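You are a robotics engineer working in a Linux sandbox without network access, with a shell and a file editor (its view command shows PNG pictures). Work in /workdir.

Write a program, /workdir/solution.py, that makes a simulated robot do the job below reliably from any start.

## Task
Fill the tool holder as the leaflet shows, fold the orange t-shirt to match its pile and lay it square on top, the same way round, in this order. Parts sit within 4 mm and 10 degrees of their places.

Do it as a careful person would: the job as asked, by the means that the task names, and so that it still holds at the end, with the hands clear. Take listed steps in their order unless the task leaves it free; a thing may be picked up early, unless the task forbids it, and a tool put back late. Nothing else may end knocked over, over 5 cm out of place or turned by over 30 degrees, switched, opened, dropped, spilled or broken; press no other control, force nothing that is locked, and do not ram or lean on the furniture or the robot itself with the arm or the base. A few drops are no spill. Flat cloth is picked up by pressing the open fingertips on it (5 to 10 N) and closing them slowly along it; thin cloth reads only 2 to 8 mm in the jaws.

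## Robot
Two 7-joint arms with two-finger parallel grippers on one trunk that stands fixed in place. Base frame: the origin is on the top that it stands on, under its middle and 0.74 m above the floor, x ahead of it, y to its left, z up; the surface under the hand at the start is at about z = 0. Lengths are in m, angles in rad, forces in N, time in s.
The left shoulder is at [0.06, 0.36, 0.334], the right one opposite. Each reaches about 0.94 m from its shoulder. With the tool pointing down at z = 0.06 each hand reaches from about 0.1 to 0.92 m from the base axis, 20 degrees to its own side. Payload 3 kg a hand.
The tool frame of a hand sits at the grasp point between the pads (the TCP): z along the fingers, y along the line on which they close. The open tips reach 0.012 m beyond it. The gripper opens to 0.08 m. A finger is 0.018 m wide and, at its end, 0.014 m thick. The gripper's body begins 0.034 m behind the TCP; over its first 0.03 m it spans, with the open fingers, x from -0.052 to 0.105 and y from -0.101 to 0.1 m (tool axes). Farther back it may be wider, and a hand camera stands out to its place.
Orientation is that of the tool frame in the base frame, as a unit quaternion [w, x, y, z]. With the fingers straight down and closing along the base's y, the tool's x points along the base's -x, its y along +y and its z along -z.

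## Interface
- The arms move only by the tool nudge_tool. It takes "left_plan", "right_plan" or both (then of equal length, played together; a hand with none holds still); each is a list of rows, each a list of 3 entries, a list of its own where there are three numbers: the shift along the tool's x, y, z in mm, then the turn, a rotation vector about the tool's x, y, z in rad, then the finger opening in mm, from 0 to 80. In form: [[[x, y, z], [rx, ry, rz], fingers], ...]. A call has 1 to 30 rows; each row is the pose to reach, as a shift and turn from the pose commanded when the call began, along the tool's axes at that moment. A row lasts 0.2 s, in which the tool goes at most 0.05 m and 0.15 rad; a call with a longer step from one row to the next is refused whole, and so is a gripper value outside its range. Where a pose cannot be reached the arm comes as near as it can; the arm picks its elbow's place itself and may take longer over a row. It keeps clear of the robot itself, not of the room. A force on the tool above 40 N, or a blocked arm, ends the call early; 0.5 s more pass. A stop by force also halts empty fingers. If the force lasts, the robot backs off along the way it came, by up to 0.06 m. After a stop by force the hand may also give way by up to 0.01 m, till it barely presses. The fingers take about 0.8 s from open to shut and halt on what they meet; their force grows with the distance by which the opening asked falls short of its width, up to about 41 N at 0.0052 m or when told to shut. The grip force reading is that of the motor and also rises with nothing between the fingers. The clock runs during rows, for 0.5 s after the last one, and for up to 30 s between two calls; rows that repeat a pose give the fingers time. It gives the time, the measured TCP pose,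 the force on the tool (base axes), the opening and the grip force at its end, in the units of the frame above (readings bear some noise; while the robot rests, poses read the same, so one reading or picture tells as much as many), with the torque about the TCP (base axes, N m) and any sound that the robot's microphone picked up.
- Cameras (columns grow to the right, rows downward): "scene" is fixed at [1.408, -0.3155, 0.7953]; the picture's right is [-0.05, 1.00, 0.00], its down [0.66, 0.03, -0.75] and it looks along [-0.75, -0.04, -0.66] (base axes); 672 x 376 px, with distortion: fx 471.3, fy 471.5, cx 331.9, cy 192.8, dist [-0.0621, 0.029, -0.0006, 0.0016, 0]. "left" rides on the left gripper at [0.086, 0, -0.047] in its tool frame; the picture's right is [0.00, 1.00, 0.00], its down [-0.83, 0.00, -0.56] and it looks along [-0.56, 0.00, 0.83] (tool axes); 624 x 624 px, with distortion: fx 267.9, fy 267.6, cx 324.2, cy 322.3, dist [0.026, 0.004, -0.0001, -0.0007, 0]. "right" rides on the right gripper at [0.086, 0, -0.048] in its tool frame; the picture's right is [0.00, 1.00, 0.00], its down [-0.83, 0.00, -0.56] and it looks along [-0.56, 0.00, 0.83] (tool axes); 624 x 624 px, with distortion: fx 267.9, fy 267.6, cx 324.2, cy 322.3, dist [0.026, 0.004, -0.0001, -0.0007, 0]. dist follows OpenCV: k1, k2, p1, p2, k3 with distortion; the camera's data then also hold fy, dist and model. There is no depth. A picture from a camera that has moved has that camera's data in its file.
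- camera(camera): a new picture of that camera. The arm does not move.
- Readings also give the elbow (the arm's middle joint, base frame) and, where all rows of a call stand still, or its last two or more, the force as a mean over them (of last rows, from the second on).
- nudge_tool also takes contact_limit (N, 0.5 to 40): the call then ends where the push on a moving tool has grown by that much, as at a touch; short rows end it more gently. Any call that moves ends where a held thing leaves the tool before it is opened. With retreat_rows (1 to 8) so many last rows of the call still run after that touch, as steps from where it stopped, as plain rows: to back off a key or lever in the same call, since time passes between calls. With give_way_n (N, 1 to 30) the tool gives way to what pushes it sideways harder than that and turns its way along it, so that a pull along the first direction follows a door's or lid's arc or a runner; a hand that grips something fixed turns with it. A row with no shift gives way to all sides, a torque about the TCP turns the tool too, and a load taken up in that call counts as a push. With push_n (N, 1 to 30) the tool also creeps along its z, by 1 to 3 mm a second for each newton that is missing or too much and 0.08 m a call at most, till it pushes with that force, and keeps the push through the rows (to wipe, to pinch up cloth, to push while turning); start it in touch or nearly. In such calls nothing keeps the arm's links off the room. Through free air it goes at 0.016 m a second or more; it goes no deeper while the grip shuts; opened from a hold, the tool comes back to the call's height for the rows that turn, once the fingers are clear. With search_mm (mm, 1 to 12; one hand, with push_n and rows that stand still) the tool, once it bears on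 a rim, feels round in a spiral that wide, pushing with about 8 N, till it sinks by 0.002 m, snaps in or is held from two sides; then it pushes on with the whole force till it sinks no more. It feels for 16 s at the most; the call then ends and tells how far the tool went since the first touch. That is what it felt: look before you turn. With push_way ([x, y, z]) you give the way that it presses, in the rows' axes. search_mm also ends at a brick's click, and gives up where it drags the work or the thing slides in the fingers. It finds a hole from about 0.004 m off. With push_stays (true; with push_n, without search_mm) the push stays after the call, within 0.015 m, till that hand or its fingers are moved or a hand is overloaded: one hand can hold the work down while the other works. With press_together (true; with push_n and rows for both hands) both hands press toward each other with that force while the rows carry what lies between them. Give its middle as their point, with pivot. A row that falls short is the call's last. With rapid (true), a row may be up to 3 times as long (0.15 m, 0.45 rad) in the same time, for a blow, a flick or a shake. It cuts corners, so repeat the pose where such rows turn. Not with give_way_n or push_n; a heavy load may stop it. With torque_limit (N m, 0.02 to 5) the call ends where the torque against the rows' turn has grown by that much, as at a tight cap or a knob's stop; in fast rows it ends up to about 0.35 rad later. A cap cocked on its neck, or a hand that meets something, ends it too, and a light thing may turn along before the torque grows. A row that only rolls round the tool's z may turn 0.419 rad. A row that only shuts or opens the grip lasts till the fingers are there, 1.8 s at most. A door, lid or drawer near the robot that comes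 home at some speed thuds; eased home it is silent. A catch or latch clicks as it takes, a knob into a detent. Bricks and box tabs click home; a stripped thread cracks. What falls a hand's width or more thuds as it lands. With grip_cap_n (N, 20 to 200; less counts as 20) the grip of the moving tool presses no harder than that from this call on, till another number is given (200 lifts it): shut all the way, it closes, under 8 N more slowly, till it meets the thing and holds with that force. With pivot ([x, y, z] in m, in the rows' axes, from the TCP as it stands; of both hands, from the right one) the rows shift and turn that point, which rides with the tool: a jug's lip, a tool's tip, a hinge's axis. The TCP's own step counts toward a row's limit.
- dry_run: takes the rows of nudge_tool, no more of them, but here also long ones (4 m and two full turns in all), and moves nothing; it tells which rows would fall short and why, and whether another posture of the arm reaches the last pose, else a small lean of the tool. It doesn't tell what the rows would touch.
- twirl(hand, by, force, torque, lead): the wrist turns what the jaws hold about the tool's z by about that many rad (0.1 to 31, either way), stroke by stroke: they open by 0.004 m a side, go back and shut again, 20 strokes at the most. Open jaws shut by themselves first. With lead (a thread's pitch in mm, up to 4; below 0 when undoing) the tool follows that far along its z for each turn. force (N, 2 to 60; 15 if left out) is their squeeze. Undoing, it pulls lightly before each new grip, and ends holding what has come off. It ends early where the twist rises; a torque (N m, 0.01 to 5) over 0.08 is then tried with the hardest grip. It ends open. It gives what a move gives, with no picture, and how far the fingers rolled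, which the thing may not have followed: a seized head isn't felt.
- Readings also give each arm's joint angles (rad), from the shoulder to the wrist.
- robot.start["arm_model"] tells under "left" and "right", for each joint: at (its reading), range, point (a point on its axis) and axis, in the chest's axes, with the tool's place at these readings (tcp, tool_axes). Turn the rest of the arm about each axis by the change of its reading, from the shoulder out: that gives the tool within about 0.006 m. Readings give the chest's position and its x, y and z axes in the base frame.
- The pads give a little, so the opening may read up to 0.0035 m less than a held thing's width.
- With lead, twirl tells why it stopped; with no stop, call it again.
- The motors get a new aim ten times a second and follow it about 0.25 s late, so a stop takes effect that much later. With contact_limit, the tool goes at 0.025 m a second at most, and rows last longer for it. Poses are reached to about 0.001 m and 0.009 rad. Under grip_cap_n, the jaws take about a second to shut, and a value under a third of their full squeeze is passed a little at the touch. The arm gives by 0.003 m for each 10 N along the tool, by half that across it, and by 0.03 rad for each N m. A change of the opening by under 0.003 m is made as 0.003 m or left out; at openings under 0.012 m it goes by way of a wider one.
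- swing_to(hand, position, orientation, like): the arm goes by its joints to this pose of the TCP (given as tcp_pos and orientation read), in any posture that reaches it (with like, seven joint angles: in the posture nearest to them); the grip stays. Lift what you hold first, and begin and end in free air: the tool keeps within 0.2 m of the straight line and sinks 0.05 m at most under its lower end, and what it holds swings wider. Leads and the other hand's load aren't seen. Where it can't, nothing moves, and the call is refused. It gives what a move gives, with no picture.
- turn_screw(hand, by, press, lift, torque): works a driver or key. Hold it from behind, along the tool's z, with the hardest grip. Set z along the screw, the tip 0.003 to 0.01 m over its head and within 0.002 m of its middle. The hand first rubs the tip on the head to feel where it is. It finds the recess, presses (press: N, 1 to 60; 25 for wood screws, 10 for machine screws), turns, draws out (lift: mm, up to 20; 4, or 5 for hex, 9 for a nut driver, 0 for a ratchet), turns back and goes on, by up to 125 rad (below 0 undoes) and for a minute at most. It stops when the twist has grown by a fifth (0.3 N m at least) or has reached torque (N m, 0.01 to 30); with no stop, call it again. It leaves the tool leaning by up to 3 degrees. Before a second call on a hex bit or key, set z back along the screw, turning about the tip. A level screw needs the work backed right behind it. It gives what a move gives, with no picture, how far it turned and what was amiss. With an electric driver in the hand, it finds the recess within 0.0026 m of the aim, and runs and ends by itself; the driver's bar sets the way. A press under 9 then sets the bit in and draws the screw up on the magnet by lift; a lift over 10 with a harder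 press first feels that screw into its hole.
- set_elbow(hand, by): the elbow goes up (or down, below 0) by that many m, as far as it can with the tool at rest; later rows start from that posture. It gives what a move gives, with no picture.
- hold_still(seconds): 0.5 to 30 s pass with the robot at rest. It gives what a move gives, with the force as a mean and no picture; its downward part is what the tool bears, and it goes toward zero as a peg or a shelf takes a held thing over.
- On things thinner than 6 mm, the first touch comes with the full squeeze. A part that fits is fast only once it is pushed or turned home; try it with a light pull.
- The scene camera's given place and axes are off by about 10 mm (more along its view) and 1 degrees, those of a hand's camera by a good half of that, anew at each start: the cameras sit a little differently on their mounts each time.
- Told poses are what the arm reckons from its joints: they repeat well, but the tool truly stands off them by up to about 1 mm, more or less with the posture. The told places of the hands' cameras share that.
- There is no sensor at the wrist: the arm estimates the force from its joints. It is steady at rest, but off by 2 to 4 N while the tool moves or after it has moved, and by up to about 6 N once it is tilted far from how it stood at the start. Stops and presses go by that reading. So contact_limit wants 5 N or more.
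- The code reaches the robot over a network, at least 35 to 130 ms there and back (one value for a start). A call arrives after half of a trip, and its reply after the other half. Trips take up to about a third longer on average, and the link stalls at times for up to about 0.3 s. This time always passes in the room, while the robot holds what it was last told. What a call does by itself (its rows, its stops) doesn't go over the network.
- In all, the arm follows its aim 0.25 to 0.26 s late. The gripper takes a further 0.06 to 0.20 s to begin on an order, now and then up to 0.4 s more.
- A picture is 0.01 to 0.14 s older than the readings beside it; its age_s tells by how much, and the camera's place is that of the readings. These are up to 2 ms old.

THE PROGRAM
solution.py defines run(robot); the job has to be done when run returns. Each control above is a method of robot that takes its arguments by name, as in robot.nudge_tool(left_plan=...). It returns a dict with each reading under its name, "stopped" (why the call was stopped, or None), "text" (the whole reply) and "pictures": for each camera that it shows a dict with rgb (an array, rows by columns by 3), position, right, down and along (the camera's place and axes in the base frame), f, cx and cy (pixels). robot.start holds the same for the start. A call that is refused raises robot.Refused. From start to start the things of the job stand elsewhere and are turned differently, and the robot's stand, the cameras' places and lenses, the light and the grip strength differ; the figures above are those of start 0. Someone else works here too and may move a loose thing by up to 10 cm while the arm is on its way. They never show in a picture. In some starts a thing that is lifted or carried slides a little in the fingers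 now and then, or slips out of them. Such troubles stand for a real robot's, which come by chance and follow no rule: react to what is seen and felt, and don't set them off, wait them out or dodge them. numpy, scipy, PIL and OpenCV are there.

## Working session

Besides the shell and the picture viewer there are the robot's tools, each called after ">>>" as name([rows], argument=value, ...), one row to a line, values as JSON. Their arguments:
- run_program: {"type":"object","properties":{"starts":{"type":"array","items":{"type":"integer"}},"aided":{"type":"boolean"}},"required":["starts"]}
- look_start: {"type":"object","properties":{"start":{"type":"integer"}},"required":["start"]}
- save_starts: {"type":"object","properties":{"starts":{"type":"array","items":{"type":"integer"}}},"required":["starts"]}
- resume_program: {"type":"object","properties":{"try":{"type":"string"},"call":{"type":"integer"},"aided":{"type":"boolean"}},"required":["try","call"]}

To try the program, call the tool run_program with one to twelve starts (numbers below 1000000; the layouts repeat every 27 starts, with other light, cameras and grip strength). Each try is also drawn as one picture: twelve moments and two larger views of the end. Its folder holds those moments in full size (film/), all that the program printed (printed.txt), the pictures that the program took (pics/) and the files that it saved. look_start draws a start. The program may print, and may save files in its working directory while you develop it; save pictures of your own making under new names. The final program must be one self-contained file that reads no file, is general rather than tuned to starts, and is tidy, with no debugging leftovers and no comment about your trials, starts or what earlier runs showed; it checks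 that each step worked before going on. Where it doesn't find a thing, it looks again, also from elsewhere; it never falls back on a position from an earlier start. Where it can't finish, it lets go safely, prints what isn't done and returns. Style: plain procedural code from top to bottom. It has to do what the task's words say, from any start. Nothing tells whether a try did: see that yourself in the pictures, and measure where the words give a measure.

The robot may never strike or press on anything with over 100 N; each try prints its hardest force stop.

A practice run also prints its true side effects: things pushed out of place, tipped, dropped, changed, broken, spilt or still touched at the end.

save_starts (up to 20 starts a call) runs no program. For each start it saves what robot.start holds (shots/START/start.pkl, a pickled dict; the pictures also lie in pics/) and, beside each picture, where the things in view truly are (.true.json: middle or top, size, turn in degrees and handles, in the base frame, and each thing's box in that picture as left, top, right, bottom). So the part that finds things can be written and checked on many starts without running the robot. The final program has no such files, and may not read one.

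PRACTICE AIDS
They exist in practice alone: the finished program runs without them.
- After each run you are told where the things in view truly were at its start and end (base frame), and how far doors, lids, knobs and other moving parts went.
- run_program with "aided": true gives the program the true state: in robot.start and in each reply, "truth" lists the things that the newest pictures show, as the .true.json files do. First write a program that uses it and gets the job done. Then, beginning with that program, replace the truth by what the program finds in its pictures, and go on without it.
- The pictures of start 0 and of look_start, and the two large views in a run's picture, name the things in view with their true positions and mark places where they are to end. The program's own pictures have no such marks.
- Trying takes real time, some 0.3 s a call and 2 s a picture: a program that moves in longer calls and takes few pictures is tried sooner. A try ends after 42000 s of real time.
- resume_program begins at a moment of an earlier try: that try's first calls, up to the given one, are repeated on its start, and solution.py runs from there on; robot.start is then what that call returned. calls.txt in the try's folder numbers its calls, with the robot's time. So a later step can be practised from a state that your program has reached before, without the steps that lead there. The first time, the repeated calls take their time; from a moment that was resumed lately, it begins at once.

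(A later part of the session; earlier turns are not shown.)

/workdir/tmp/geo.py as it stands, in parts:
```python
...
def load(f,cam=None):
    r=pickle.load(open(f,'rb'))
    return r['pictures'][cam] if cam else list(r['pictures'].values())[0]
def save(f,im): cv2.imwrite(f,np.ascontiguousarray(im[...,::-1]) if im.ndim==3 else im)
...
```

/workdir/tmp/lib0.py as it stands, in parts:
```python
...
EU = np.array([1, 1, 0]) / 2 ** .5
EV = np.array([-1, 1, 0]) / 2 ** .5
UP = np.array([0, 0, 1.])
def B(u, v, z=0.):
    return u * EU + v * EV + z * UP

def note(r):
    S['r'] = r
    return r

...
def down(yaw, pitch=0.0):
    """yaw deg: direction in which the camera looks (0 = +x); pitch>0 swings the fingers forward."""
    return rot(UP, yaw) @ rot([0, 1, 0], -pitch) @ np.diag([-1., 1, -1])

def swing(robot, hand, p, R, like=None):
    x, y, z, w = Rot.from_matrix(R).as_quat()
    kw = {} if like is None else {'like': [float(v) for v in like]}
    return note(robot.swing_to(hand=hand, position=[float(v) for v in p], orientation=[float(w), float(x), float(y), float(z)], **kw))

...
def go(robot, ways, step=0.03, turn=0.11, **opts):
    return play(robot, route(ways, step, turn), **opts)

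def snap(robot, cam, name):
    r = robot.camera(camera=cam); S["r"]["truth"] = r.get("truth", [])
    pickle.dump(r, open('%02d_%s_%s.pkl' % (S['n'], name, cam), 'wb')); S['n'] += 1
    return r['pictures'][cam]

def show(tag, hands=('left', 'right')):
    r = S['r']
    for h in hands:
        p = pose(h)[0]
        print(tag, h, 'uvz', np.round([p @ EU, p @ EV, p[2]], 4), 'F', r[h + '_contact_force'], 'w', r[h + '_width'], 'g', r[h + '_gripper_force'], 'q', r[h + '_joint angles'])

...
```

View /workdir/tmp/o.png

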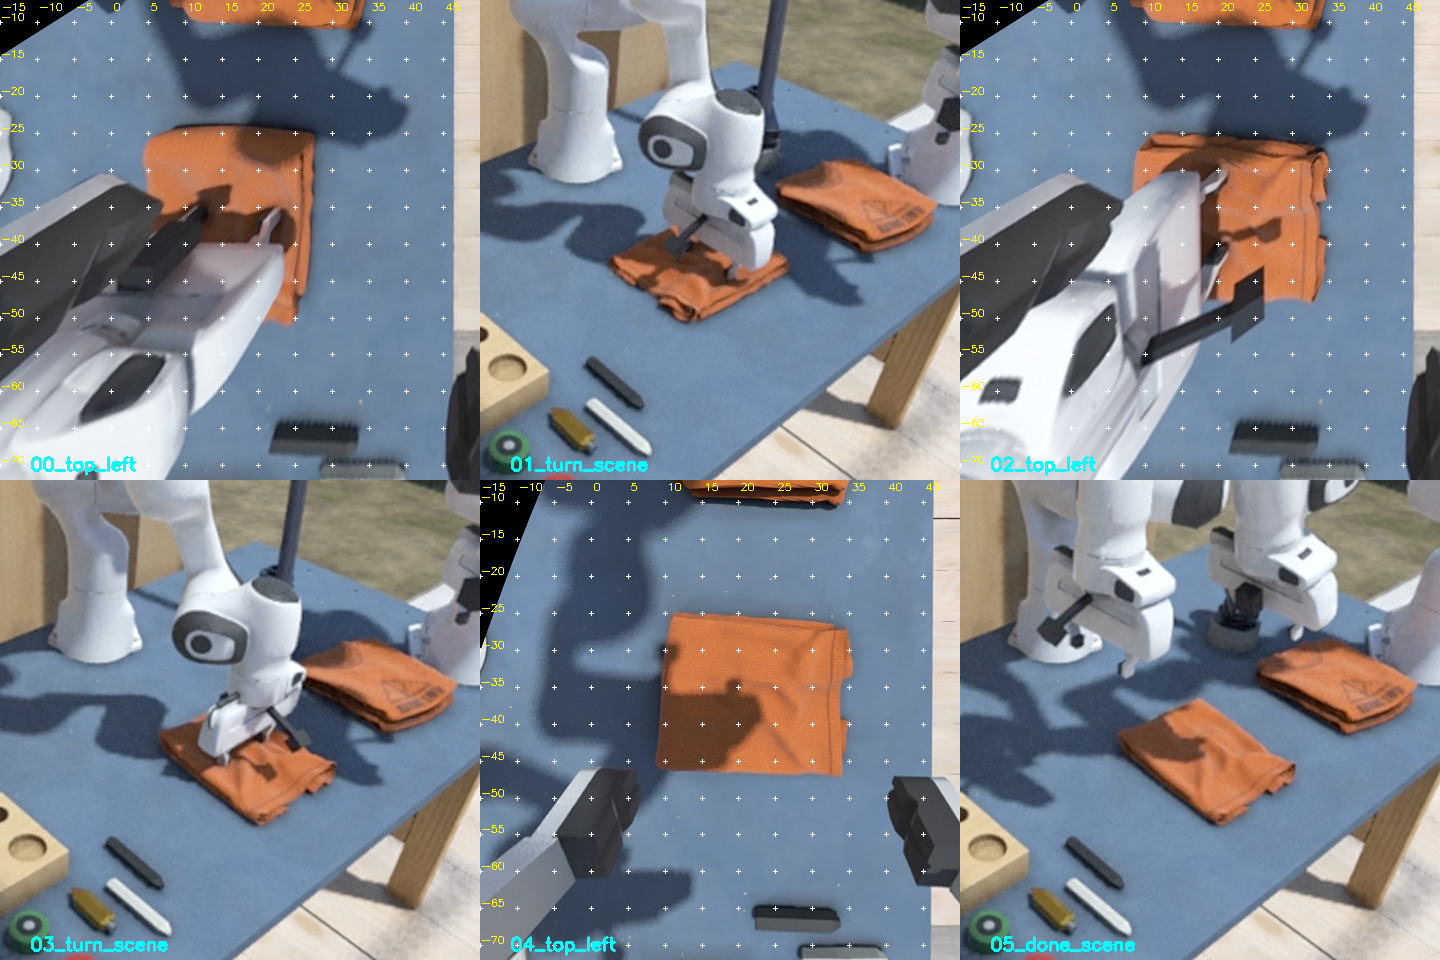

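```bash
cd /workdir; ls; ls tmp runs; cat tmp/lib0.py; cat tmp/geo.py; cat tmp/kin.py
```

```text
pics
runs
shots
solution.py
start0
tmp
runs:
002_start1
004_start0
005_start2
006_start2
007_start2
008_start2
009_start2
010_start2
011_start2
012_start2
013_start2
014_start2

tmp:
a.py
geo.py
kin.py
last.sh
lib0.py
o.png
o2.png
sheet.py
sheet0.png
sheet1.png
sheet2.png
view.py
import numpy as np, cv2, pickle
from scipy.spatial.transform import Rotation as Rot

S = {'grip': {'left': 80., 'right': 80.}, 'n': 0}
EU = np.array([1, 1, 0]) / 2 ** .5
EV = np.array([-1, 1, 0]) / 2 ** .5
UP = np.array([0, 0, 1.])

def B(u, v, z=0.):
    return u * EU + v * EV + z * UP

def note(r):
    S['r'] = r
    return r

def pose(hand):
    r = S['r']
    w, x, y, z = r[hand + '_orientation']
    return np.array(r[hand + '_tcp_pos'], float), Rot.from_quat([x, y, z, w]).as_matrix()

def rot(axis, deg):
    a = np.asarray(axis, float)
    return Rot.from_rotvec(a / np.linalg.norm(a) * np.radians(deg)).as_matrix()

def down(yaw, pitch=0.0):
    """yaw deg: direction in which the camera looks (0 = +x); pitch>0 swings the fingers forward."""
    return rot(UP, yaw) @ rot([0, 1, 0], -pitch) @ np.diag([-1., 1, -1])

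def swing(robot, hand, p, R, like=None):
    x, y, z, w = Rot.from_matrix(R).as_quat()
    kw = {} if like is None else {'like': [float(v) for v in like]}
    return note(robot.swing_to(hand=hand, position=[float(v) for v in p], orientation=[float(w), float(x), float(y), float(z)], **kw))

def rows(hand, path):
    p0, R0 = pose(hand)
    return [[(R0.T @ (p - p0) * 1000).tolist(), Rot.from_matrix(R0.T @ R).as_rotvec().tolist(), float(w)] for p, R, w in path]

def play(robot, paths, **opts):
    n = len(next(iter(paths.values())))
    for i in range(0, n, 30):
        r = note(robot.nudge_tool(**{h + '_plan': rows(h, p[i:i + 30]) for h, p in paths.items()}, **opts))
        for h, p in paths.items():
            S['grip'][h] = p[i:i + 30][-1][2]
        if r['stopped']:
            print('  stopped:', r['stopped'])
            break
    else:
        for h, p in paths.items():
            e = np.linalg.norm(pose(h)[0] - p[-1][0]); a = Rot.from_matrix(pose(h)[1].T @ p[-1][1]).magnitude()
            if (e > 0.004 or a > 0.04) and 'push_n' not in opts:
                print('  short', h, round(e, 4), round(a, 3), [l for l in r['text'].split('\n') if 'short' in l], r[h + '_joint angles'])
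    return r

def route(ways, step=0.03, turn=0.11):
    """ways: {hand: [(p, R or None, width or None), ...]}, equally long."""
    last = {h: (*pose(h), S['grip'][h]) for h in ways}
    paths = {h: [] for h in ways}
    for k in range(len(next(iter(ways.values())))):
        goal, n = {}, 1
        for h in ways:
            g = list(ways[h][k]) + [None] * (3 - len(ways[h][k]))
            goal[h] = [last[h][i] if g[i] is None else g[i] for i in range(3)]
            n = max(n, np.ceil(np.linalg.norm(goal[h][0] - last[h][0]) / step), np.ceil(Rot.from_matrix(last[h][1].T @ goal[h][1]).magnitude() / turn))
        for h in ways:
            (p0, R0, w0), (p1, R1, w1) = last[h], goal[h]
            rv = Rot.from_matrix(R0.T @ R1).as_rotvec()
            for t in np.arange(1, n + 1) / n:
                paths[h].append((p0 + t * (p1 - p0), R0 @ Rot.from_rotvec(t * rv).as_matrix(), w1))
            last[h] = goal[h]
    return paths

def go(robot, ways, step=0.03, turn=0.11, **opts):
    return play(robot, route(ways, step, turn), **opts)

def snap(robot, cam, name):
    r = robot.camera(camera=cam); S["r"]["truth"] = r.get("truth", [])
    pickle.dump(r, open('%02d_%s_%s.pkl' % (S['n'], name, cam), 'wb')); S['n'] += 1
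    return r['pictures'][cam]

def show(tag, hands=('left', 'right')):
    r = S['r']
    for h in hands:
        p = pose(h)[0]
        print(tag, h, 'uvz', np.round([p @ EU, p @ EV, p[2]], 4), 'F', r[h + '_contact_force'], 'w', r[h + '_width'], 'g', r[h + '_gripper_force'], 'q', r[h + '_joint angles'])

def shirt_truth():
    for t in S['r'].get('truth', []):
        if t['name'] == 'orange t-shirt':
            f = lambda p: np.round([np.dot(p, EU), np.dot(p, EV), p[2]], 3).tolist()
            print('  truth', f(t['centre']), 'own', [f(c) for c in t['own_corners']], 'neck', f(t['neck']), {k: v for k, v in t.items() if k not in ('name', 'centre', 'own_corners', 'neck', 'corners')})
            return t

def pinch(robot, hands, force=7, rate=4):
    for h in hands:
        p, R = pose(h)
        go(robot, {h: [(p - UP * 0.03,)]}, step=0.003, contact_limit=5)
        show('touch', [h])
        p, R = pose(h)
        w = S['grip'][h]
        ws = [w] * 4 + list(np.arange(w - rate, 3, -rate)) + [0] * 4
        play(robot, {h: [(p, R, x) for x in ws]}, push_n=force, push_way=(R.T @ -UP).tolist())
        show('pinch', [h])

H2 = ('left', 'right')

def grab(robot, spots, w=32, z=0.0125, hover=0.03, keep=1.0):
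    """spots: {hand: (edge point, outward unit vector, R, bite)}; inner finger stays (keep=1)."""
    ways = {h: [(e - o * (bite - w / 2000) + UP * hover, R, w)] for h, (e, o, R, bite) in spots.items()}
    go(robot, ways, step=0.045, turn=0.14)
    paths = {}
    for h, (e, o, R, bite) in spots.items():
        c = e - o * (bite - w / 2000)
        zz = z[h] if isinstance(z, dict) else z
        paths[h] = [(c + UP * (zz + dz), R, w) for dz in (0.008, 0.003, 0, 0)]
        paths[h] += [(c - o * keep * (w - x) / 2000 + UP * zz, R, x) for x in list(np.arange(w - 5, 3, -5)) + [0, 0, 0]]
    play(robot, paths)
    show('grab', list(spots))
import numpy as np, cv2, pickle
def K(p): return np.array([[p['f'],0,p['cx']],[0,p.get('fy',p['f']),p['cy']],[0,0,1.]])
def axes(p): return np.array([p['right'],p['down'],p['along']],float)
def project(p,P):
    P=np.asarray(P,float); sh=P.shape[:-1]
    c=(P.reshape(-1,3)-p['position'])@axes(p).T
    z=np.maximum(c[:,2],1e-3); x=c[:,0]/z; y=c[:,1]/z
    k1,k2,p1,p2,k3=p['dist']; r2=np.minimum(x*x+y*y,4)
    d=1+k1*r2+k2*r2**2+k3*r2**3
    u=(x*d+2*p1*x*y+p2*(r2+2*x*x))*p['f']+p['cx']; v=(y*d+p1*(r2+2*y*y)+2*p2*x*y)*p['fy']+p['cy']
    return np.stack([u,v],-1).reshape(*sh,2)
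def rays(p,uv):
    uv=np.asarray(uv,float).reshape(-1,1,2)
    n=cv2.undistortPoints(uv,K(p),np.array(p['dist'],float)).reshape(-1,2)
    return np.c_[n,np.ones(len(n))]@axes(p)
def onplane(p,uv,z):
    d=rays(p,uv); t=(z-p['position'][2])/d[:,2]
    return p['position']+d*t[:,None]
def ortho(p,o,ex,ey,w,h,res):
    i,j=np.meshgrid(np.arange(w),np.arange(h))
    P=np.array(o)+i[...,None]*res*np.array(ex)+j[...,None]*res*np.array(ey)
    uv=project(p,P).astype(np.float32)
    return cv2.remap(p['rgb'],uv[...,0],uv[...,1],cv2.INTER_CUBIC)
def load(f,cam=None):
    r=pickle.load(open(f,'rb'))
    return r['pictures'][cam] if cam else list(r['pictures'].values())[0]
def save(f,im): cv2.imwrite(f,np.ascontiguousarray(im[...,::-1]) if im.ndim==3 else im)
EU=np.array([1,1,0])/2**.5; EV=np.array([-1,1,0])/2**.5
def uv2xy(u,v,z=0): return u*EU+v*EV+np.array([0,0,z])
def bench(p,u0,u1,v0,v1,z=0.003,res=0.001,grid=0.05):
    """top view: columns u, rows -v"""
    im=ortho(p,uv2xy(u0,v1,z),EU,-EV,int(round((u1-u0)/res)),int(round((v1-v0)/res)),res).copy()
    if grid:
        for u in np.arange(np.ceil(u0/grid-1e-6)*grid,u1,grid):
            x=int(round((u-u0)/res)); cv2.putText(im,'%d'%round(u*100),(x+2,10),0,0.35,(255,255,0),1)
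            for v in np.arange(np.ceil(v0/grid-1e-6)*grid,v1,grid):
                y=int(round((v1-v)/res)); cv2.drawMarker(im,(x,y),(255,255,255),0,4,1)
        for v in np.arange(np.ceil(v0/grid-1e-6)*grid,v1,grid):
            y=int(round((v1-v)/res)); cv2.putText(im,'%d'%round(v*100),(1,y-2),0,0.35,(255,255,0),1)
    return im
import numpy as np, pickle
from scipy.spatial.transform import Rotation as Rot
from scipy.optimize import least_squares
import sys; sys.path.insert(0,'tmp')
from lib0 import down, rot, B, EU, EV, UP
START=pickle.load(open('/workdir/shots/0/start.pkl','rb'))
def fk(hand,q,start=START):
    m=start['arm_model'][hand]; R=np.eye(3); t=np.zeros(3); pts=[]; ax=[]
    for i in range(7):
        p=np.array(m['point'][i]); a=np.array(m['axis'][i]); a=a/np.linalg.norm(a)
        pts.append(R@p+t); ax.append(R@a)
        Ri=Rot.from_rotvec(a*(q[i]-m['at'][i])).as_matrix()
        t=t+R@(p-Ri@p); R=R@Ri
    c=np.array(start['chest position'])
    return R@np.array(m['tcp'])+t+c, R@np.array(m['tool_axes']).T, np.array(pts)+c, np.array(ax)
NOM=np.array([0,0.3,0,1.9,0,1.0,-0.785])
def ik(hand,p,R,q0=None,margin=0.1,w3=1.0):
    rng=np.array(START['arm_model'][hand]['range']); lo,hi=rng[:,0]+margin,rng[:,1]-margin
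    lo[3]=0.5; hi[3]=2.83
    q=np.clip(NOM.copy() if q0 is None else np.array(q0,float),lo,hi)
    if q0 is None:
        d=p[:2]-np.array(START['arm_model'][hand]['point'][0][:2]); q[0]=np.arctan2(d[1],d[0])*START['arm_model'][hand]['axis'][0][2]
    def f(q):
        P,RR,_,_=fk(hand,q)
        return np.r_[(P-p)*100,Rot.from_matrix(R.T@RR).as_rotvec()*30,0.05*w3*q[2],0.02*q[4]]
    s=least_squares(f,q,bounds=(lo-1e-9,hi+1e-9))
    return s.x,np.linalg.norm(s.fun[:3])/100,np.linalg.norm(s.fun[3:6])/30
def rep(name,hand,p,R,**k):
    q,e,a=ik(hand,p,R,**k); _,_,pts,_=fk(hand,q)
    f=lambda p:np.round([p@EU,p@EV,p[2]],2)
    print(f'{name:22s}',hand[0],np.round(q,2),'err %.3f %.2f'%(e,a),'elbow',f(pts[3]),'wrist',f(pts[4]))
    return q
if __name__=='__main__':
    P,R,pts,_=fk('right',[-0.354, -0.691, 2.028, 2.827, 1.604, 0.614, -0.093]); print(P@EU,P@EV,P[2],pts[3]@EU,pts[3]@EV,pts[3][2])
    for pitch in (0,-15,-30):
        print('pitch',pitch)
        rep('sleeveA','right',B(0.052,-0.172,0.012),down(45,pitch))
        rep('sleeveA mid','right',B(0.052,-0.3225,0.16),down(45,pitch))
        rep('sleeveA end','right',B(0.052,-0.473,0.02),down(45,pitch))
        rep('shoulderB','right',B(-0.05,-0.51,0.012),down(45,pitch))
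        rep('shoulderA','right',B(-0.05,-0.35,0.012),down(45,pitch))
        rep('neck','right',B(-0.05,-0.43,0.012),down(45,pitch))
        rep('neck','right',B(-0.05,-0.43,0.012),down(0,pitch))
    for pitch in (0,15,30):
        print('pitch',pitch)
        rep('hemB','left',B(0.405,-0.604,0.012),down(-45,pitch))
        rep('hemB+','left',B(0.455,-0.604,0.012),down(-45,pitch))
        rep('hemB+','right',B(0.455,-0.604,0.012),down(45,pitch))
        rep('shoulderA','left',B(-0.05,-0.35,0.012),down(-45,pitch))
        rep('shoulderB','left',B(-0.05,-0.51,0.012),down(-45,pitch))
```

View /workdir/start0/pics/000_scene.png

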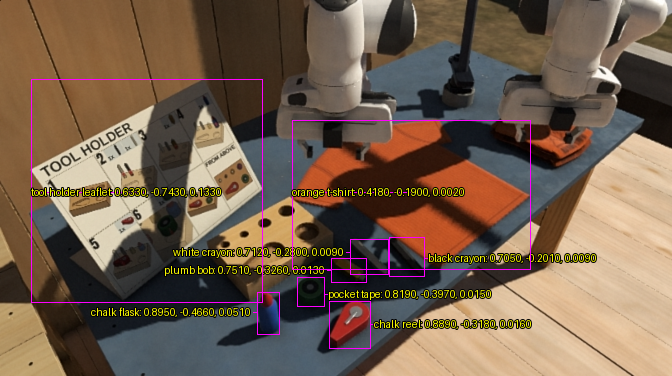

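```bash
cd /workdir; ls runs/005_start2 runs/005_start2/pics runs/004_start0 runs/014_start2; cat tmp/view.py tmp/last.sh; cat shots/2/pics/*scene*.true.json | head -c 5000; python3 - <<'E'
import sys; sys.path.insert(0,'tmp')
from geo import *
a=load('runs/005_start2/holder.pkl'); b=load('runs/005_start2/tools1.pkl')
save('tmp/o.png',np.hstack([a['rgb'],b['rgb']]))
print({k:v for k,v in a.items() if k!='rgb'})
E
```

```text
runs/004_start0:
calls.txt
film
film.png
holder.pkl
leaf1.pkl
pics
pile.pkl
printed.txt
scene.pkl
shirt.pkl
solution.py

runs/005_start2:
calls.txt
film
film.png
holder.pkl
leaf0.pkl
leaf1.pkl
leaf2.pkl
leaf3.pkl
leaf4.pkl
leaf5.pkl
pics
printed.txt
solution.py
tools1.pkl

runs/005_start2/pics:
000_left.json
000_left.png
000_right.json
000_right.png
000_scene.json
000_scene.png
002_right.json
002_right.png
004_right.json
004_right.png
007_right.json
007_right.png
009_right.json
009_right.png
011_right.json
011_right.png
014_right.json
014_right.png
017_right.json
017_right.png
021_right.json
021_right.png

runs/014_start2:
00_top_left.pkl
01_turn_scene.pkl
02_top_left.pkl
03_turn_scene.pkl
04_top_left.pkl
05_done_scene.pkl
calls.txt
film
film.png
pics
printed.txt
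solution.py
import sys,glob,os; sys.path.insert(0,'tmp')
from geo import *
run=sys.argv[1]
if run=='last': run=sorted(glob.glob('runs/*'),key=os.path.getmtime)[-1]
pat=sys.argv[2:] or ['']
fs=[f for f in sorted(glob.glob(run+'/[0-9]*.pkl')) if any(p in os.path.basename(f) for p in pat)]
ims=[]
for f in fs:
    p=load(f); n=os.path.basename(f)[:-4]
    if 'top' in n: im=bench(p,-0.15,0.5,-0.72,-0.07,z=0.008,res=0.65/480)
    elif 'pile' in n: im=bench(p,0.05,0.53,-0.26,0.22,z=0.05,res=0.001)
    elif 'scene' in n:
        c=project(p,uv2xy(0.2,-0.33,0.05)); x0=int(np.clip(c[0]-150,0,372)); y0=int(np.clip(c[1]-150,0,76))
        im=cv2.resize(p['rgb'][y0:y0+300,x0:x0+300],(480,480),interpolation=cv2.INTER_CUBIC)
    else: im=cv2.resize(p['rgb'],(480,480),interpolation=cv2.INTER_AREA)
    im=(255*(im/255.)**0.7).astype(np.uint8)
    cv2.putText(im,n,(30,470),0,0.6,(0,255,255),2); ims.append(im)
w=4 if len(ims)>6 or len(ims)==4 else 3
w=min(w,len(ims))
while len(ims)%w: ims.append(ims[0]*0)
save('tmp/o.png',np.vstack([np.hstack(ims[i:i+w]) for i in range(0,len(ims),w)]))
print(run,len(fs))
cd /workdir; date; python3 tmp/view.py last "$@"; d=$(ls -td runs/* | head -1); tail -1 $d/calls.txt
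{"time_s": 0.0, "things": [{"name": "chalk reel", "centre": [0.88, -0.347, 0.016], "size": [0.098, 0.052, 0.032], "yaw": 143.0, "tilt": 0, "foot_top_z": [0.0, 0.032], "box": [319, 299, 361, 344]}, {"name": "pocket tape", "centre": [0.802, -0.402, 0.015], "size": [0.052, 0.052, 0.03], "yaw": 140.0, "tilt": 0, "foot_top_z": [0.0, 0.03], "box": [303, 273, 329, 301]}, {"name": "plumb bob", "centre": [0.751, -0.324, 0.013], "size": [0.029, 0.025, 0.089], "yaw": 132.0, "tilt": 90, "foot_top_z": [0.0, 0.025], "box": [342, 258, 371, 287]}, {"name": "white crayon", "centre": [0.741, -0.263, 0.009], "size": [0.02, 0.017, 0.112], "yaw": 135.0, "tilt": 90, "foot_top_z": [0.0, 0.017], "box": [364, 253, 405, 289]}, {"name": "black crayon", "centre": [0.661, -0.269, 0.009], "size": [0.02, 0.017, 0.112], "yaw": 133.0, "tilt": 90, "foot_top_z": [0.0, 0.017], "box": [364, 226, 401, 260]}, {"name": "chalk flask", "centre": [0.9, -0.477, 0.051], "size": [0.036, 0.036, 0.102], "yaw": 157.0, "tilt": 0, "foot_top_z": [0.0, 0.102], "box": [258, 295, 281, 337]}, {"name": "orange t-shirt", "centre": [0.418, -0.19, 0.002], "corners": [[0.473, 0.122, 0.002], [0.134, -0.086, 0.003], [0.522, -0.474, 0.003], [0.73, -0.136, 0.003]], "top_z": 0.007, "own_corners": [[0.473, 0.122, 0.002], [0.73, -0.136, 0.003], [0.522, -0.474, 0.003], [0.134, -0.086, 0.003]], "lies_open": 1.0, "neck": [0.259, -0.349, 0.002], "box": [301, 124, 540, 273]}, {"name": "tool holder leaflet", "centre": [0.52, -0.769, 0.133], "size": [0.42, 0.193, 0.265], "yaw": 137.0, "tilt": 0, "foot_top_z": [0.0, 0.265], "box": [61, 64, 276, 252]}]}{'position': array([ 0.6862, -0.4258,  0.1607]), 'right': array([ 0.7075,  0.7067, -0.0031]), 'down': array([ 0.6453, -0.6442,  0.4107]), 'along': array([ 0.2882, -0.2925, -0.9118]), 'f': 267.9, 'cx':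 324.2, 'cy': 322.3, 'fy': 267.6, 'dist': array([ 0.026 ,  0.004 , -0.0001, -0.0007,  0.    ]), 'model': 'radial', 'age_s': 0.038}
```

View /workdir/tmp/o.png

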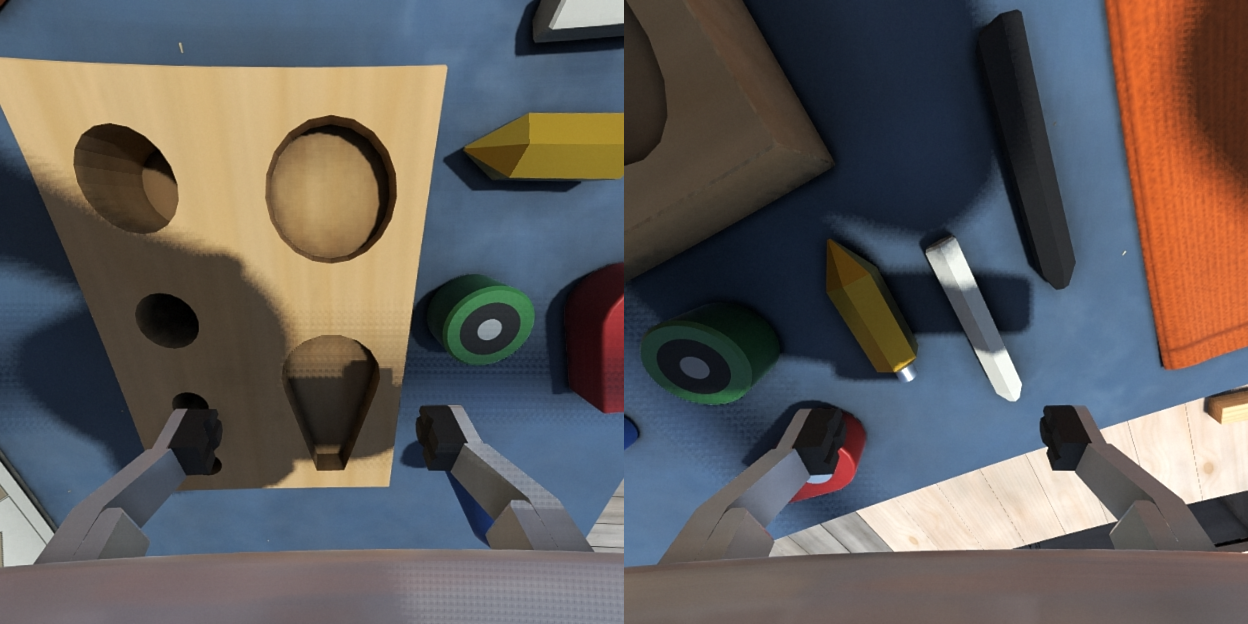

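```bash
cd /workdir; python3 - <<'E'
import sys,pickle,json; sys.path.insert(0,'tmp')
from geo import *
s=pickle.load(open('shots/2/start.pkl','rb'))
print(s.keys())
for h in ('left','right'): print(h,s['arm_model'][h])
a=load('runs/014_start2/05_done_scene.pkl'); b=load('runs/014_start2/04_top_left.pkl')
im=np.zeros((624,672+624,3),np.uint8); im[:376,:672]=a['rgb']; im[:,672:]=b['rgb']
save('tmp/o.png',im)
for i in range(27):
    s=pickle.load(open(f'shots/{i}/start.pkl','rb'))
    print(i,s['left_tcp_pos'],s['right_tcp_pos'],s['chest position'],np.round(s['pictures']['scene']['position'],2), [t['name'] for t in s.get('truth',[]) if 'fold' in t['name'] or 'pile' in t['name']])
E
cat runs/012_start2/solution.py | sed -n '/^def run/,$p'
```

```text
dict_keys(['stopped', 'text', 'clock', 'left_tcp_pos', 'left_orientation', 'left_contact_force', 'left_torque', 'left_width', 'left_gripper_force', 'left_joint angles', 'left_elbow', 'right_tcp_pos', 'right_orientation', 'right_contact_force', 'right_torque', 'right_width', 'right_gripper_force', 'right_joint angles', 'right_elbow', 'chest position', 'chest axes', 'pictures', 'arm_model'])
left {'at': [0.49271, 0.40684, 0.02077, 1.67063, -0.00925, 1.0643, 0.51609], 'range': [[-2.86234, 2.86234], [-1.72788, 1.72788], [-2.86234, 2.86234], [0.10472, 3.03687], [-2.86234, 2.86234], [-0.57596, 3.12414], [-3.64774, 2.07694]], 'point': [[0.06, 0.36, 0.0], [0.06, 0.36, 0.0], [0.1702, 0.3009, 0.2903], [0.2361, 0.2635, 0.2576], [0.5633, 0.0786, 0.1434], [0.5633, 0.0786, 0.1434], [0.6398, 0.0352, 0.0364]], 'axis': [[0.0, 0.0, -1.0], [0.473, 0.8811, 0.0], [-0.3486, 0.1871, -0.9184], [0.4897, 0.8718, -0.0082], [-0.7604, 0.4317, 0.4852], [0.4937, 0.8696, -0.0001], [0.0001, 0.0001, 1.0]], 'slides': [False, False, False, False, False, False, False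], 'tcp': [0.6398, 0.0352, -0.0636], 'tool_axes': [[-1.0, 0.0002, 0.0001], [0.0002, 1.0, -0.0001], [-0.0001, -0.0001, -1.0]]}
right {'at': [-0.2899, -0.32306, 0.01204, 2.49634, 0.00471, 0.96866, -0.28047], 'range': [[-2.86234, 2.86234], [-1.72788, 1.72788], [-2.86234, 2.86234], [0.10472, 3.03687], [-2.86234, 2.86234], [-0.57596, 3.12414], [-3.64774, 2.07694]], 'point': [[0.06, -0.36, 0.0], [0.06, -0.36, 0.0], [-0.0362, -0.3313, 0.2997], [0.0391, -0.3527, 0.3259], [0.3881, -0.4531, 0.1763], [0.3881, -0.4531, 0.1763], [0.4726, -0.4775, 0.0693]], 'axis': [[0.0, 0.0, 1.0], [0.2858, 0.9583, 0.0], [-0.3043, 0.0908, 0.9482], [0.2749, 0.9615, -0.0038], [0.7917, -0.2286, -0.5666], [0.2774, 0.9608, 0.0], [-0.0002, 0.0001, -1.0]], 'slides': [False, False, False, False, False, False, False], 'tcp': [0.4726, -0.4775, -0.0307], 'tool_axes': [[-1.0, 0.0007, 0.0002], [0.0007, 1.0, 0.0001], [-0.0002, 0.0001, -1.0]]}
0 [0.6073, 0.0454, 0.2679] [0.6944, -0.3599, 0.2674] [-0.0, 0.0, 0.334] [ 1.41 -0.32  0.8 ] []
1 [0.5816, 0.0312, 0.3638] [0.4463, -0.5327, 0.3034] [0.0001, 0.0002, 0.3339] [ 1.39 -0.27  0.78] []
2 [0.64, 0.0352, 0.2703] [0.4724, -0.4774, 0.3032] [-0.0001, -0.0001, 0.3341] [ 1.41 -0.3   0.8 ] []
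3 [0.5888, -0.0614, 0.2888] [0.4091, -0.4836, 0.3656] [0.0001, 0.0002, 0.334] [ 1.31 -0.46  0.91] []
4 [0.5433, 0.0028, 0.3173] [0.4291, -0.5168, 0.2717] [-0.0001, -0.0001, 0.334] [ 1.46 -0.27  1.17] []
5 [0.5576, -0.0502, 0.3586] [0.4838, -0.4938, 0.2918] [0.0, -0.0, 0.3339] [0.91 0.41 0.72] []
6 [0.5904, 0.0522, 0.3317] [0.6946, -0.3603, 0.2416] [0.0001, -0.0, 0.334] [ 1.51 -0.32  0.74] []
7 [0.6369, -0.0387, 0.3232] [0.4502, -0.4804, 0.3652] [-0.0001, -0.0, 0.3339] [ 1.16 -0.66  0.93] []
8 [0.6099, 0.0217, 0.3191] [0.5059, -0.4419, 0.258] [0.0, -0.0, 0.3338] [ 1.44 -0.43  0.82] []
9 [0.5328, -0.0279, 0.2852] [0.3418, -0.4004, 0.318] [0.0, -0.0001, 0.3339] [ 1.45 -0.4   0.79] []
10 [0.6778, 0.0376, 0.257] [0.4092, -0.4463, 0.3581] [-0.0, 0.0001, 0.334] [ 1.19 -0.58  0.89] []
11 [0.5604, 0.0098, 0.2866] [0.6943, -0.36, 0.2873] [-0.0, 0.0001, 0.334] [ 1.44 -0.2   1.2 ] []
12 [0.6178, -0.0675, 0.2909] [0.6944, -0.36, 0.2905] [-0.0, -0.0, 0.334] [ 1.69 -0.68  0.82] []
13 [0.4843, 0.0062, 0.3072] [0.3365, -0.4534, 0.3255] [-0.0001, 0.0, 0.3339] [ 1.28 -0.66  0.8 ] []
14 [0.5248, 0.0272, 0.3352] [0.4081, -0.4101, 0.3103] [-0.0, -0.0, 0.334] [ 1.34 -0.62  0.83] []
15 [0.6194, -0.0019, 0.3428] [0.3829, -0.3549, 0.3103] [0.0, 0.0, 0.3341] [ 1.22 -0.61  0.86] []
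16 [0.4844, -0.0205, 0.2754] [0.3296, -0.4339, 0.3482] [-0.0001, 0.0002, 0.334] [ 1.26 -0.66  0.88] []
17 [0.6062, -0.0632, 0.3281] [0.429, -0.4757, 0.3015] [-0.0001, 0.0001, 0.3339] [ 1.45 -0.65  0.66] []
18 [0.6341, 0.0359, 0.3378] [0.3668, -0.4014, 0.3524] [-0.0, 0.0, 0.3341] [ 1.56 -0.41  0.7 ] []
19 [0.5361, -0.0176, 0.2595] [0.3277, -0.441, 0.3431] [-0.0, 0.0, 0.3341] [ 1.28 -0.77  0.81] []
20 [0.533, 0.0169, 0.3034] [0.4623, -0.4881, 0.3055] [0.0001, -0.0001, 0.3338] [ 1.49 -0.5   0.66] []
21 [0.5558, -0.0635, 0.333] [0.4916, -0.4352, 0.3262] [0.0, 0.0001, 0.3341] [ 1.59 -0.52  1.16] []
22 [0.5554, 0.068, 0.2834] [0.6945, -0.3611, 0.2835] [0.0001, -0.0, 0.334] [ 1.73 -0.53  0.89] []
23 [0.5574, -0.0463, 0.3321] [0.4049, -0.4334, 0.3457] [-0.0001, 0.0001, 0.3341] [ 1.34 -0.3   0.9 ] []
24 [0.5313, -0.0579, 0.3313] [0.4952, -0.4451, 0.2943] [-0.0001, -0.0001, 0.3341] [ 1.47 -0.58  0.74] []
25 [0.5227, 0.0303, 0.3107] [0.4981, -0.4522, 0.324] [-0.0002, -0.0002, 0.334] [ 1.42 -0.38  0.84] []
26 [0.5428, -0.0164, 0.3022] [0.3881, -0.4861, 0.3029] [0.0001, 0.0001, 0.3338] [ 1.33 -0.9   0.7 ] []
def run(robot):
    note(robot.start)
    S['grip'] = {'left': 40, 'right': 40}
    vc = -0.345
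    R = {'left': down(-45, 8), 'right': down(135, 8)}
    V = {'left': vc + 0.078, 'right': vc - 0.078}
    swing(robot, 'left', B(0.41, -0.25, 0.12), R['left'], [0.6, 0.5, 0, 2.4, 0, 0.1, -0.2])
    swing(robot, 'right', B(0.41, -0.44, 0.12), R['right'], [0.6, 0.8, 0, 1.7, 0, 0.7, -1.8])
    grab(robot, {h: (B(0.419, V[h]), EU, R[h], 0.028) for h in H2}, w=38, z=0.0145)
    u0 = 0.391; s = 0.10
    go(robot, {h: [(B(u0 + 0.005, V[h], 0.028),), (B(u0 + s, V[h], 0.03),)] for h in H2}, step=0.02)
    u1 = -0.066 + s + 0.028
    m, d = (u0 + s + u1) / 2, (u0 + s - u1) / 2
    paths = {h: [(B(m + d * np.cos(a), V[h], 0.03 + 0.005 * a / np.pi + 0.62 * d * np.sin(a)), rot(EV, 15 * min(1, a / 2)) @ R[h], 0) for a in np.linspace(0, np.pi, 22)[1:]] for h in H2}
    play(robot, {h: p[:14] for h, p in paths.items()})
    snap(robot, 'left', 'mid'); snap(robot, 'right', 'mid'); t = shirt_truth()
    dv = np.dot(t['neck'], EV) - vc; du = np.dot(t['neck'], EU) - 0.004 + 0.028 - u1
    print('correct', du, dv)
    play(robot, {h: [(q + B(du, dv) * min(1, (i + 1) / 4), Rq, w) for i, (q, Rq, w) in enumerate(p[14:])] for h, p in paths.items()})
    show('end'); snap(robot, 'scene', 'end'); shirt_truth()
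    play(robot, {h: [(B(u1 + du - y, V[h] + dv, 0.035 + z), paths[h][-1][1], w) for z, y, w in ((0, 0, 0), (0.002, 0, 15), (0.002, 0.005, 25), (0.002, 0.015, 25), (0.002, 0.025, 25), (0.01, 0.03, 25), (0.03, 0.03, 40), (0.06, 0.01, 40))] for h in H2})
    go(robot, {'left': [(B(0.15, -0.22, 0.15),), (B(0.25, -0.27, 0.3), down(-45, -10))], 'right': [(B(0.15, -0.5, 0.15), down(90)), (B(0.2, -0.55, 0.25), down(45, -34))]}, step=0.045, turn=0.14)
    snap(robot, 'scene', 'done'); snap(robot, 'left', 'top'); snap(robot, 'right', 'top'); shirt_truth()
```

View /workdir/tmp/o.png

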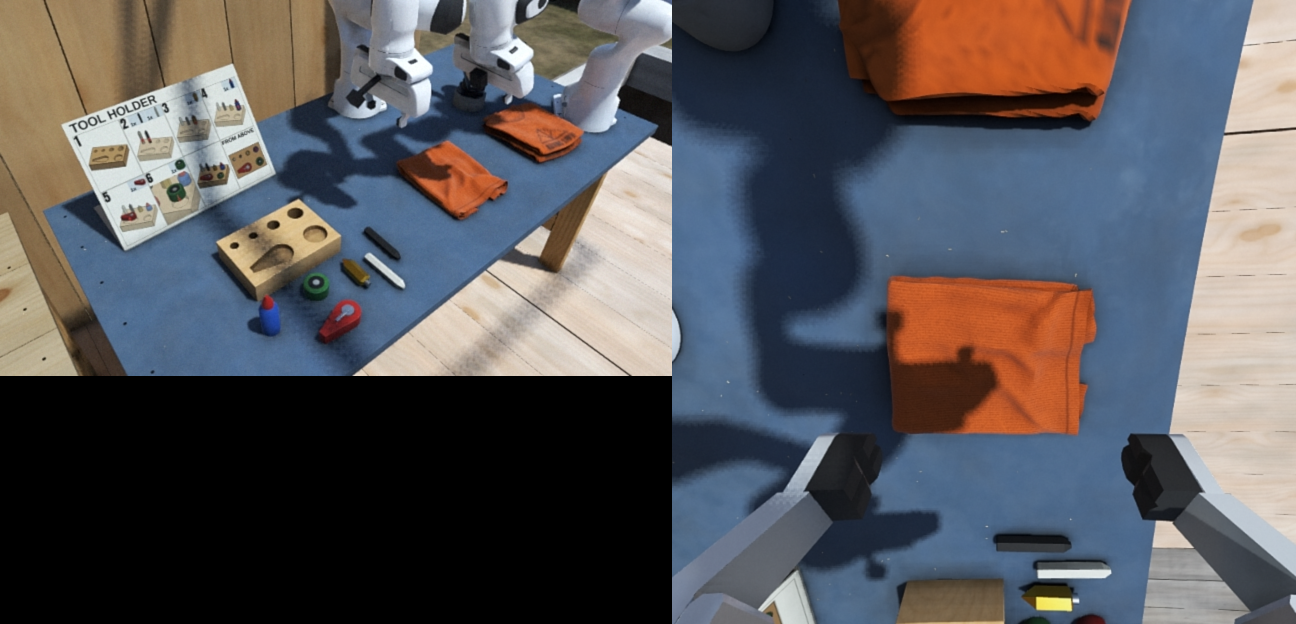

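```bash
cd /workdir; cat > tmp/kin2.py <<'E'
import numpy as np, pickle, cv2
from scipy.spatial.transform import Rotation as Rot
import sys; sys.path.insert(0,'/workdir/tmp')
from lib0 import down, rot, B, EU, EV, UP
START=pickle.load(open('/workdir/shots/0/start.pkl','rb'))
def fk(hand,q,start=START):
    m=start['arm_model'][hand]; R=np.eye(3); t=np.array(start['chest position'],float); pts=[]; ax=[]
    for p,a,d in zip(np.array(m['point']),np.array(m['axis']),q-np.array(m['at'])):
        pts.append(R@p+t); ax.append(R@a)
        Ri=cv2.Rodrigues(a/np.linalg.norm(a)*d)[0]
        t=t+R@(p-Ri@p); R=R@Ri
    return R@np.array(m['tcp'])+t, R@np.array(m['tool_axes']).T, np.array(pts), np.array(ax)
def ik(hand,p,R,q0,margin=0.05,pull=None,n=60,q4min=0.5):
    lo,hi=np.array(START['arm_model'][hand]['range']).T+[[margin],[-margin]]
    lo[3]=q4min; hi[3]=2.85
    q=np.clip(np.array(q0,float),lo,hi)
    for k in range(n):
        P,Q,pts,ax=fk(hand,q)
        e=np.r_[p-P,0.3*cv2.Rodrigues(R@Q.T)[0].ravel()]
        if np.linalg.norm(e)<2e-4: break
        J=np.vstack([np.cross(ax,P-pts).T,0.3*ax.T])
        free=np.ones(7)
        for _ in range(3):
            Jf=J*free
            dq=Jf.T@np.linalg.solve(Jf@Jf.T+1e-4*np.eye(6),e)
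            bad=((q<=lo)&(dq<0))|((q>=hi)&(dq>0))
            if not bad.any(): break
            free[bad]=0
        q=np.clip(q+dq*min(1,0.4/np.abs(dq).max()),lo,hi)
    return q,np.linalg.norm(e)
f3=lambda p:np.round([p@EU,p@EV,p[2]],2)
E
cat tmp/lib0.py > solution.py; cat >> solution.py <<'E'

def run(robot):
    note(robot.start)
    P = lambda *a: np.array(a, float)
    swing(robot, 'left', B(0.33, -0.09, 0.33), down(-45, -20), [0.8, 0.0, 0, 2.3, 0, 0.5, 0.0])
    snap(robot, 'left', 'pile'); show('l', ['left'])
    swing(robot, 'left', B(0.55, -0.05, 0.3), down(0, 0), [0.0, 0.0, 0, 2.2, 0, 0.9, 0.0])
    swing(robot, 'right', P(0.68, -0.42, 0.25), down(0), [0, 0.3, 0, 1.8, 0, 1, 0])
    snap(robot, 'right', 'over'); snap(robot, 'scene', 'clear')
    for yaw in (-45, 45, 135):
        go(robot, {'right': [(B(0.135, -0.845, 0.16), down(yaw))]}, step=0.045, turn=0.14)
        snap(robot, 'right', 'holder%d' % yaw)
    for yaw in (135, 45):
        go(robot, {'right': [(P(0.76, -0.33, 0.16), down(yaw, 0))]}, step=0.045, turn=0.14)
        snap(robot, 'right', 'tools%d' % yaw)
    go(robot, {'right': [(P(0.84, -0.40, 0.2), down(0, 20))]}, step=0.045, turn=0.14)
    snap(robot, 'right', 'far')
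    go(robot, {'right': [(B(0.25, -0.43, 0.38), down(45, -20))]}, step=0.045, turn=0.14)
    snap(robot, 'right', 'shirt')
    go(robot, {'right': [(B(0.26, -0.1, 0.3), down(110, -10))]}, step=0.045, turn=0.14)
    snap(robot, 'right', 'pile'); show('r', ['right'])
E
```

```text
(no output)
```

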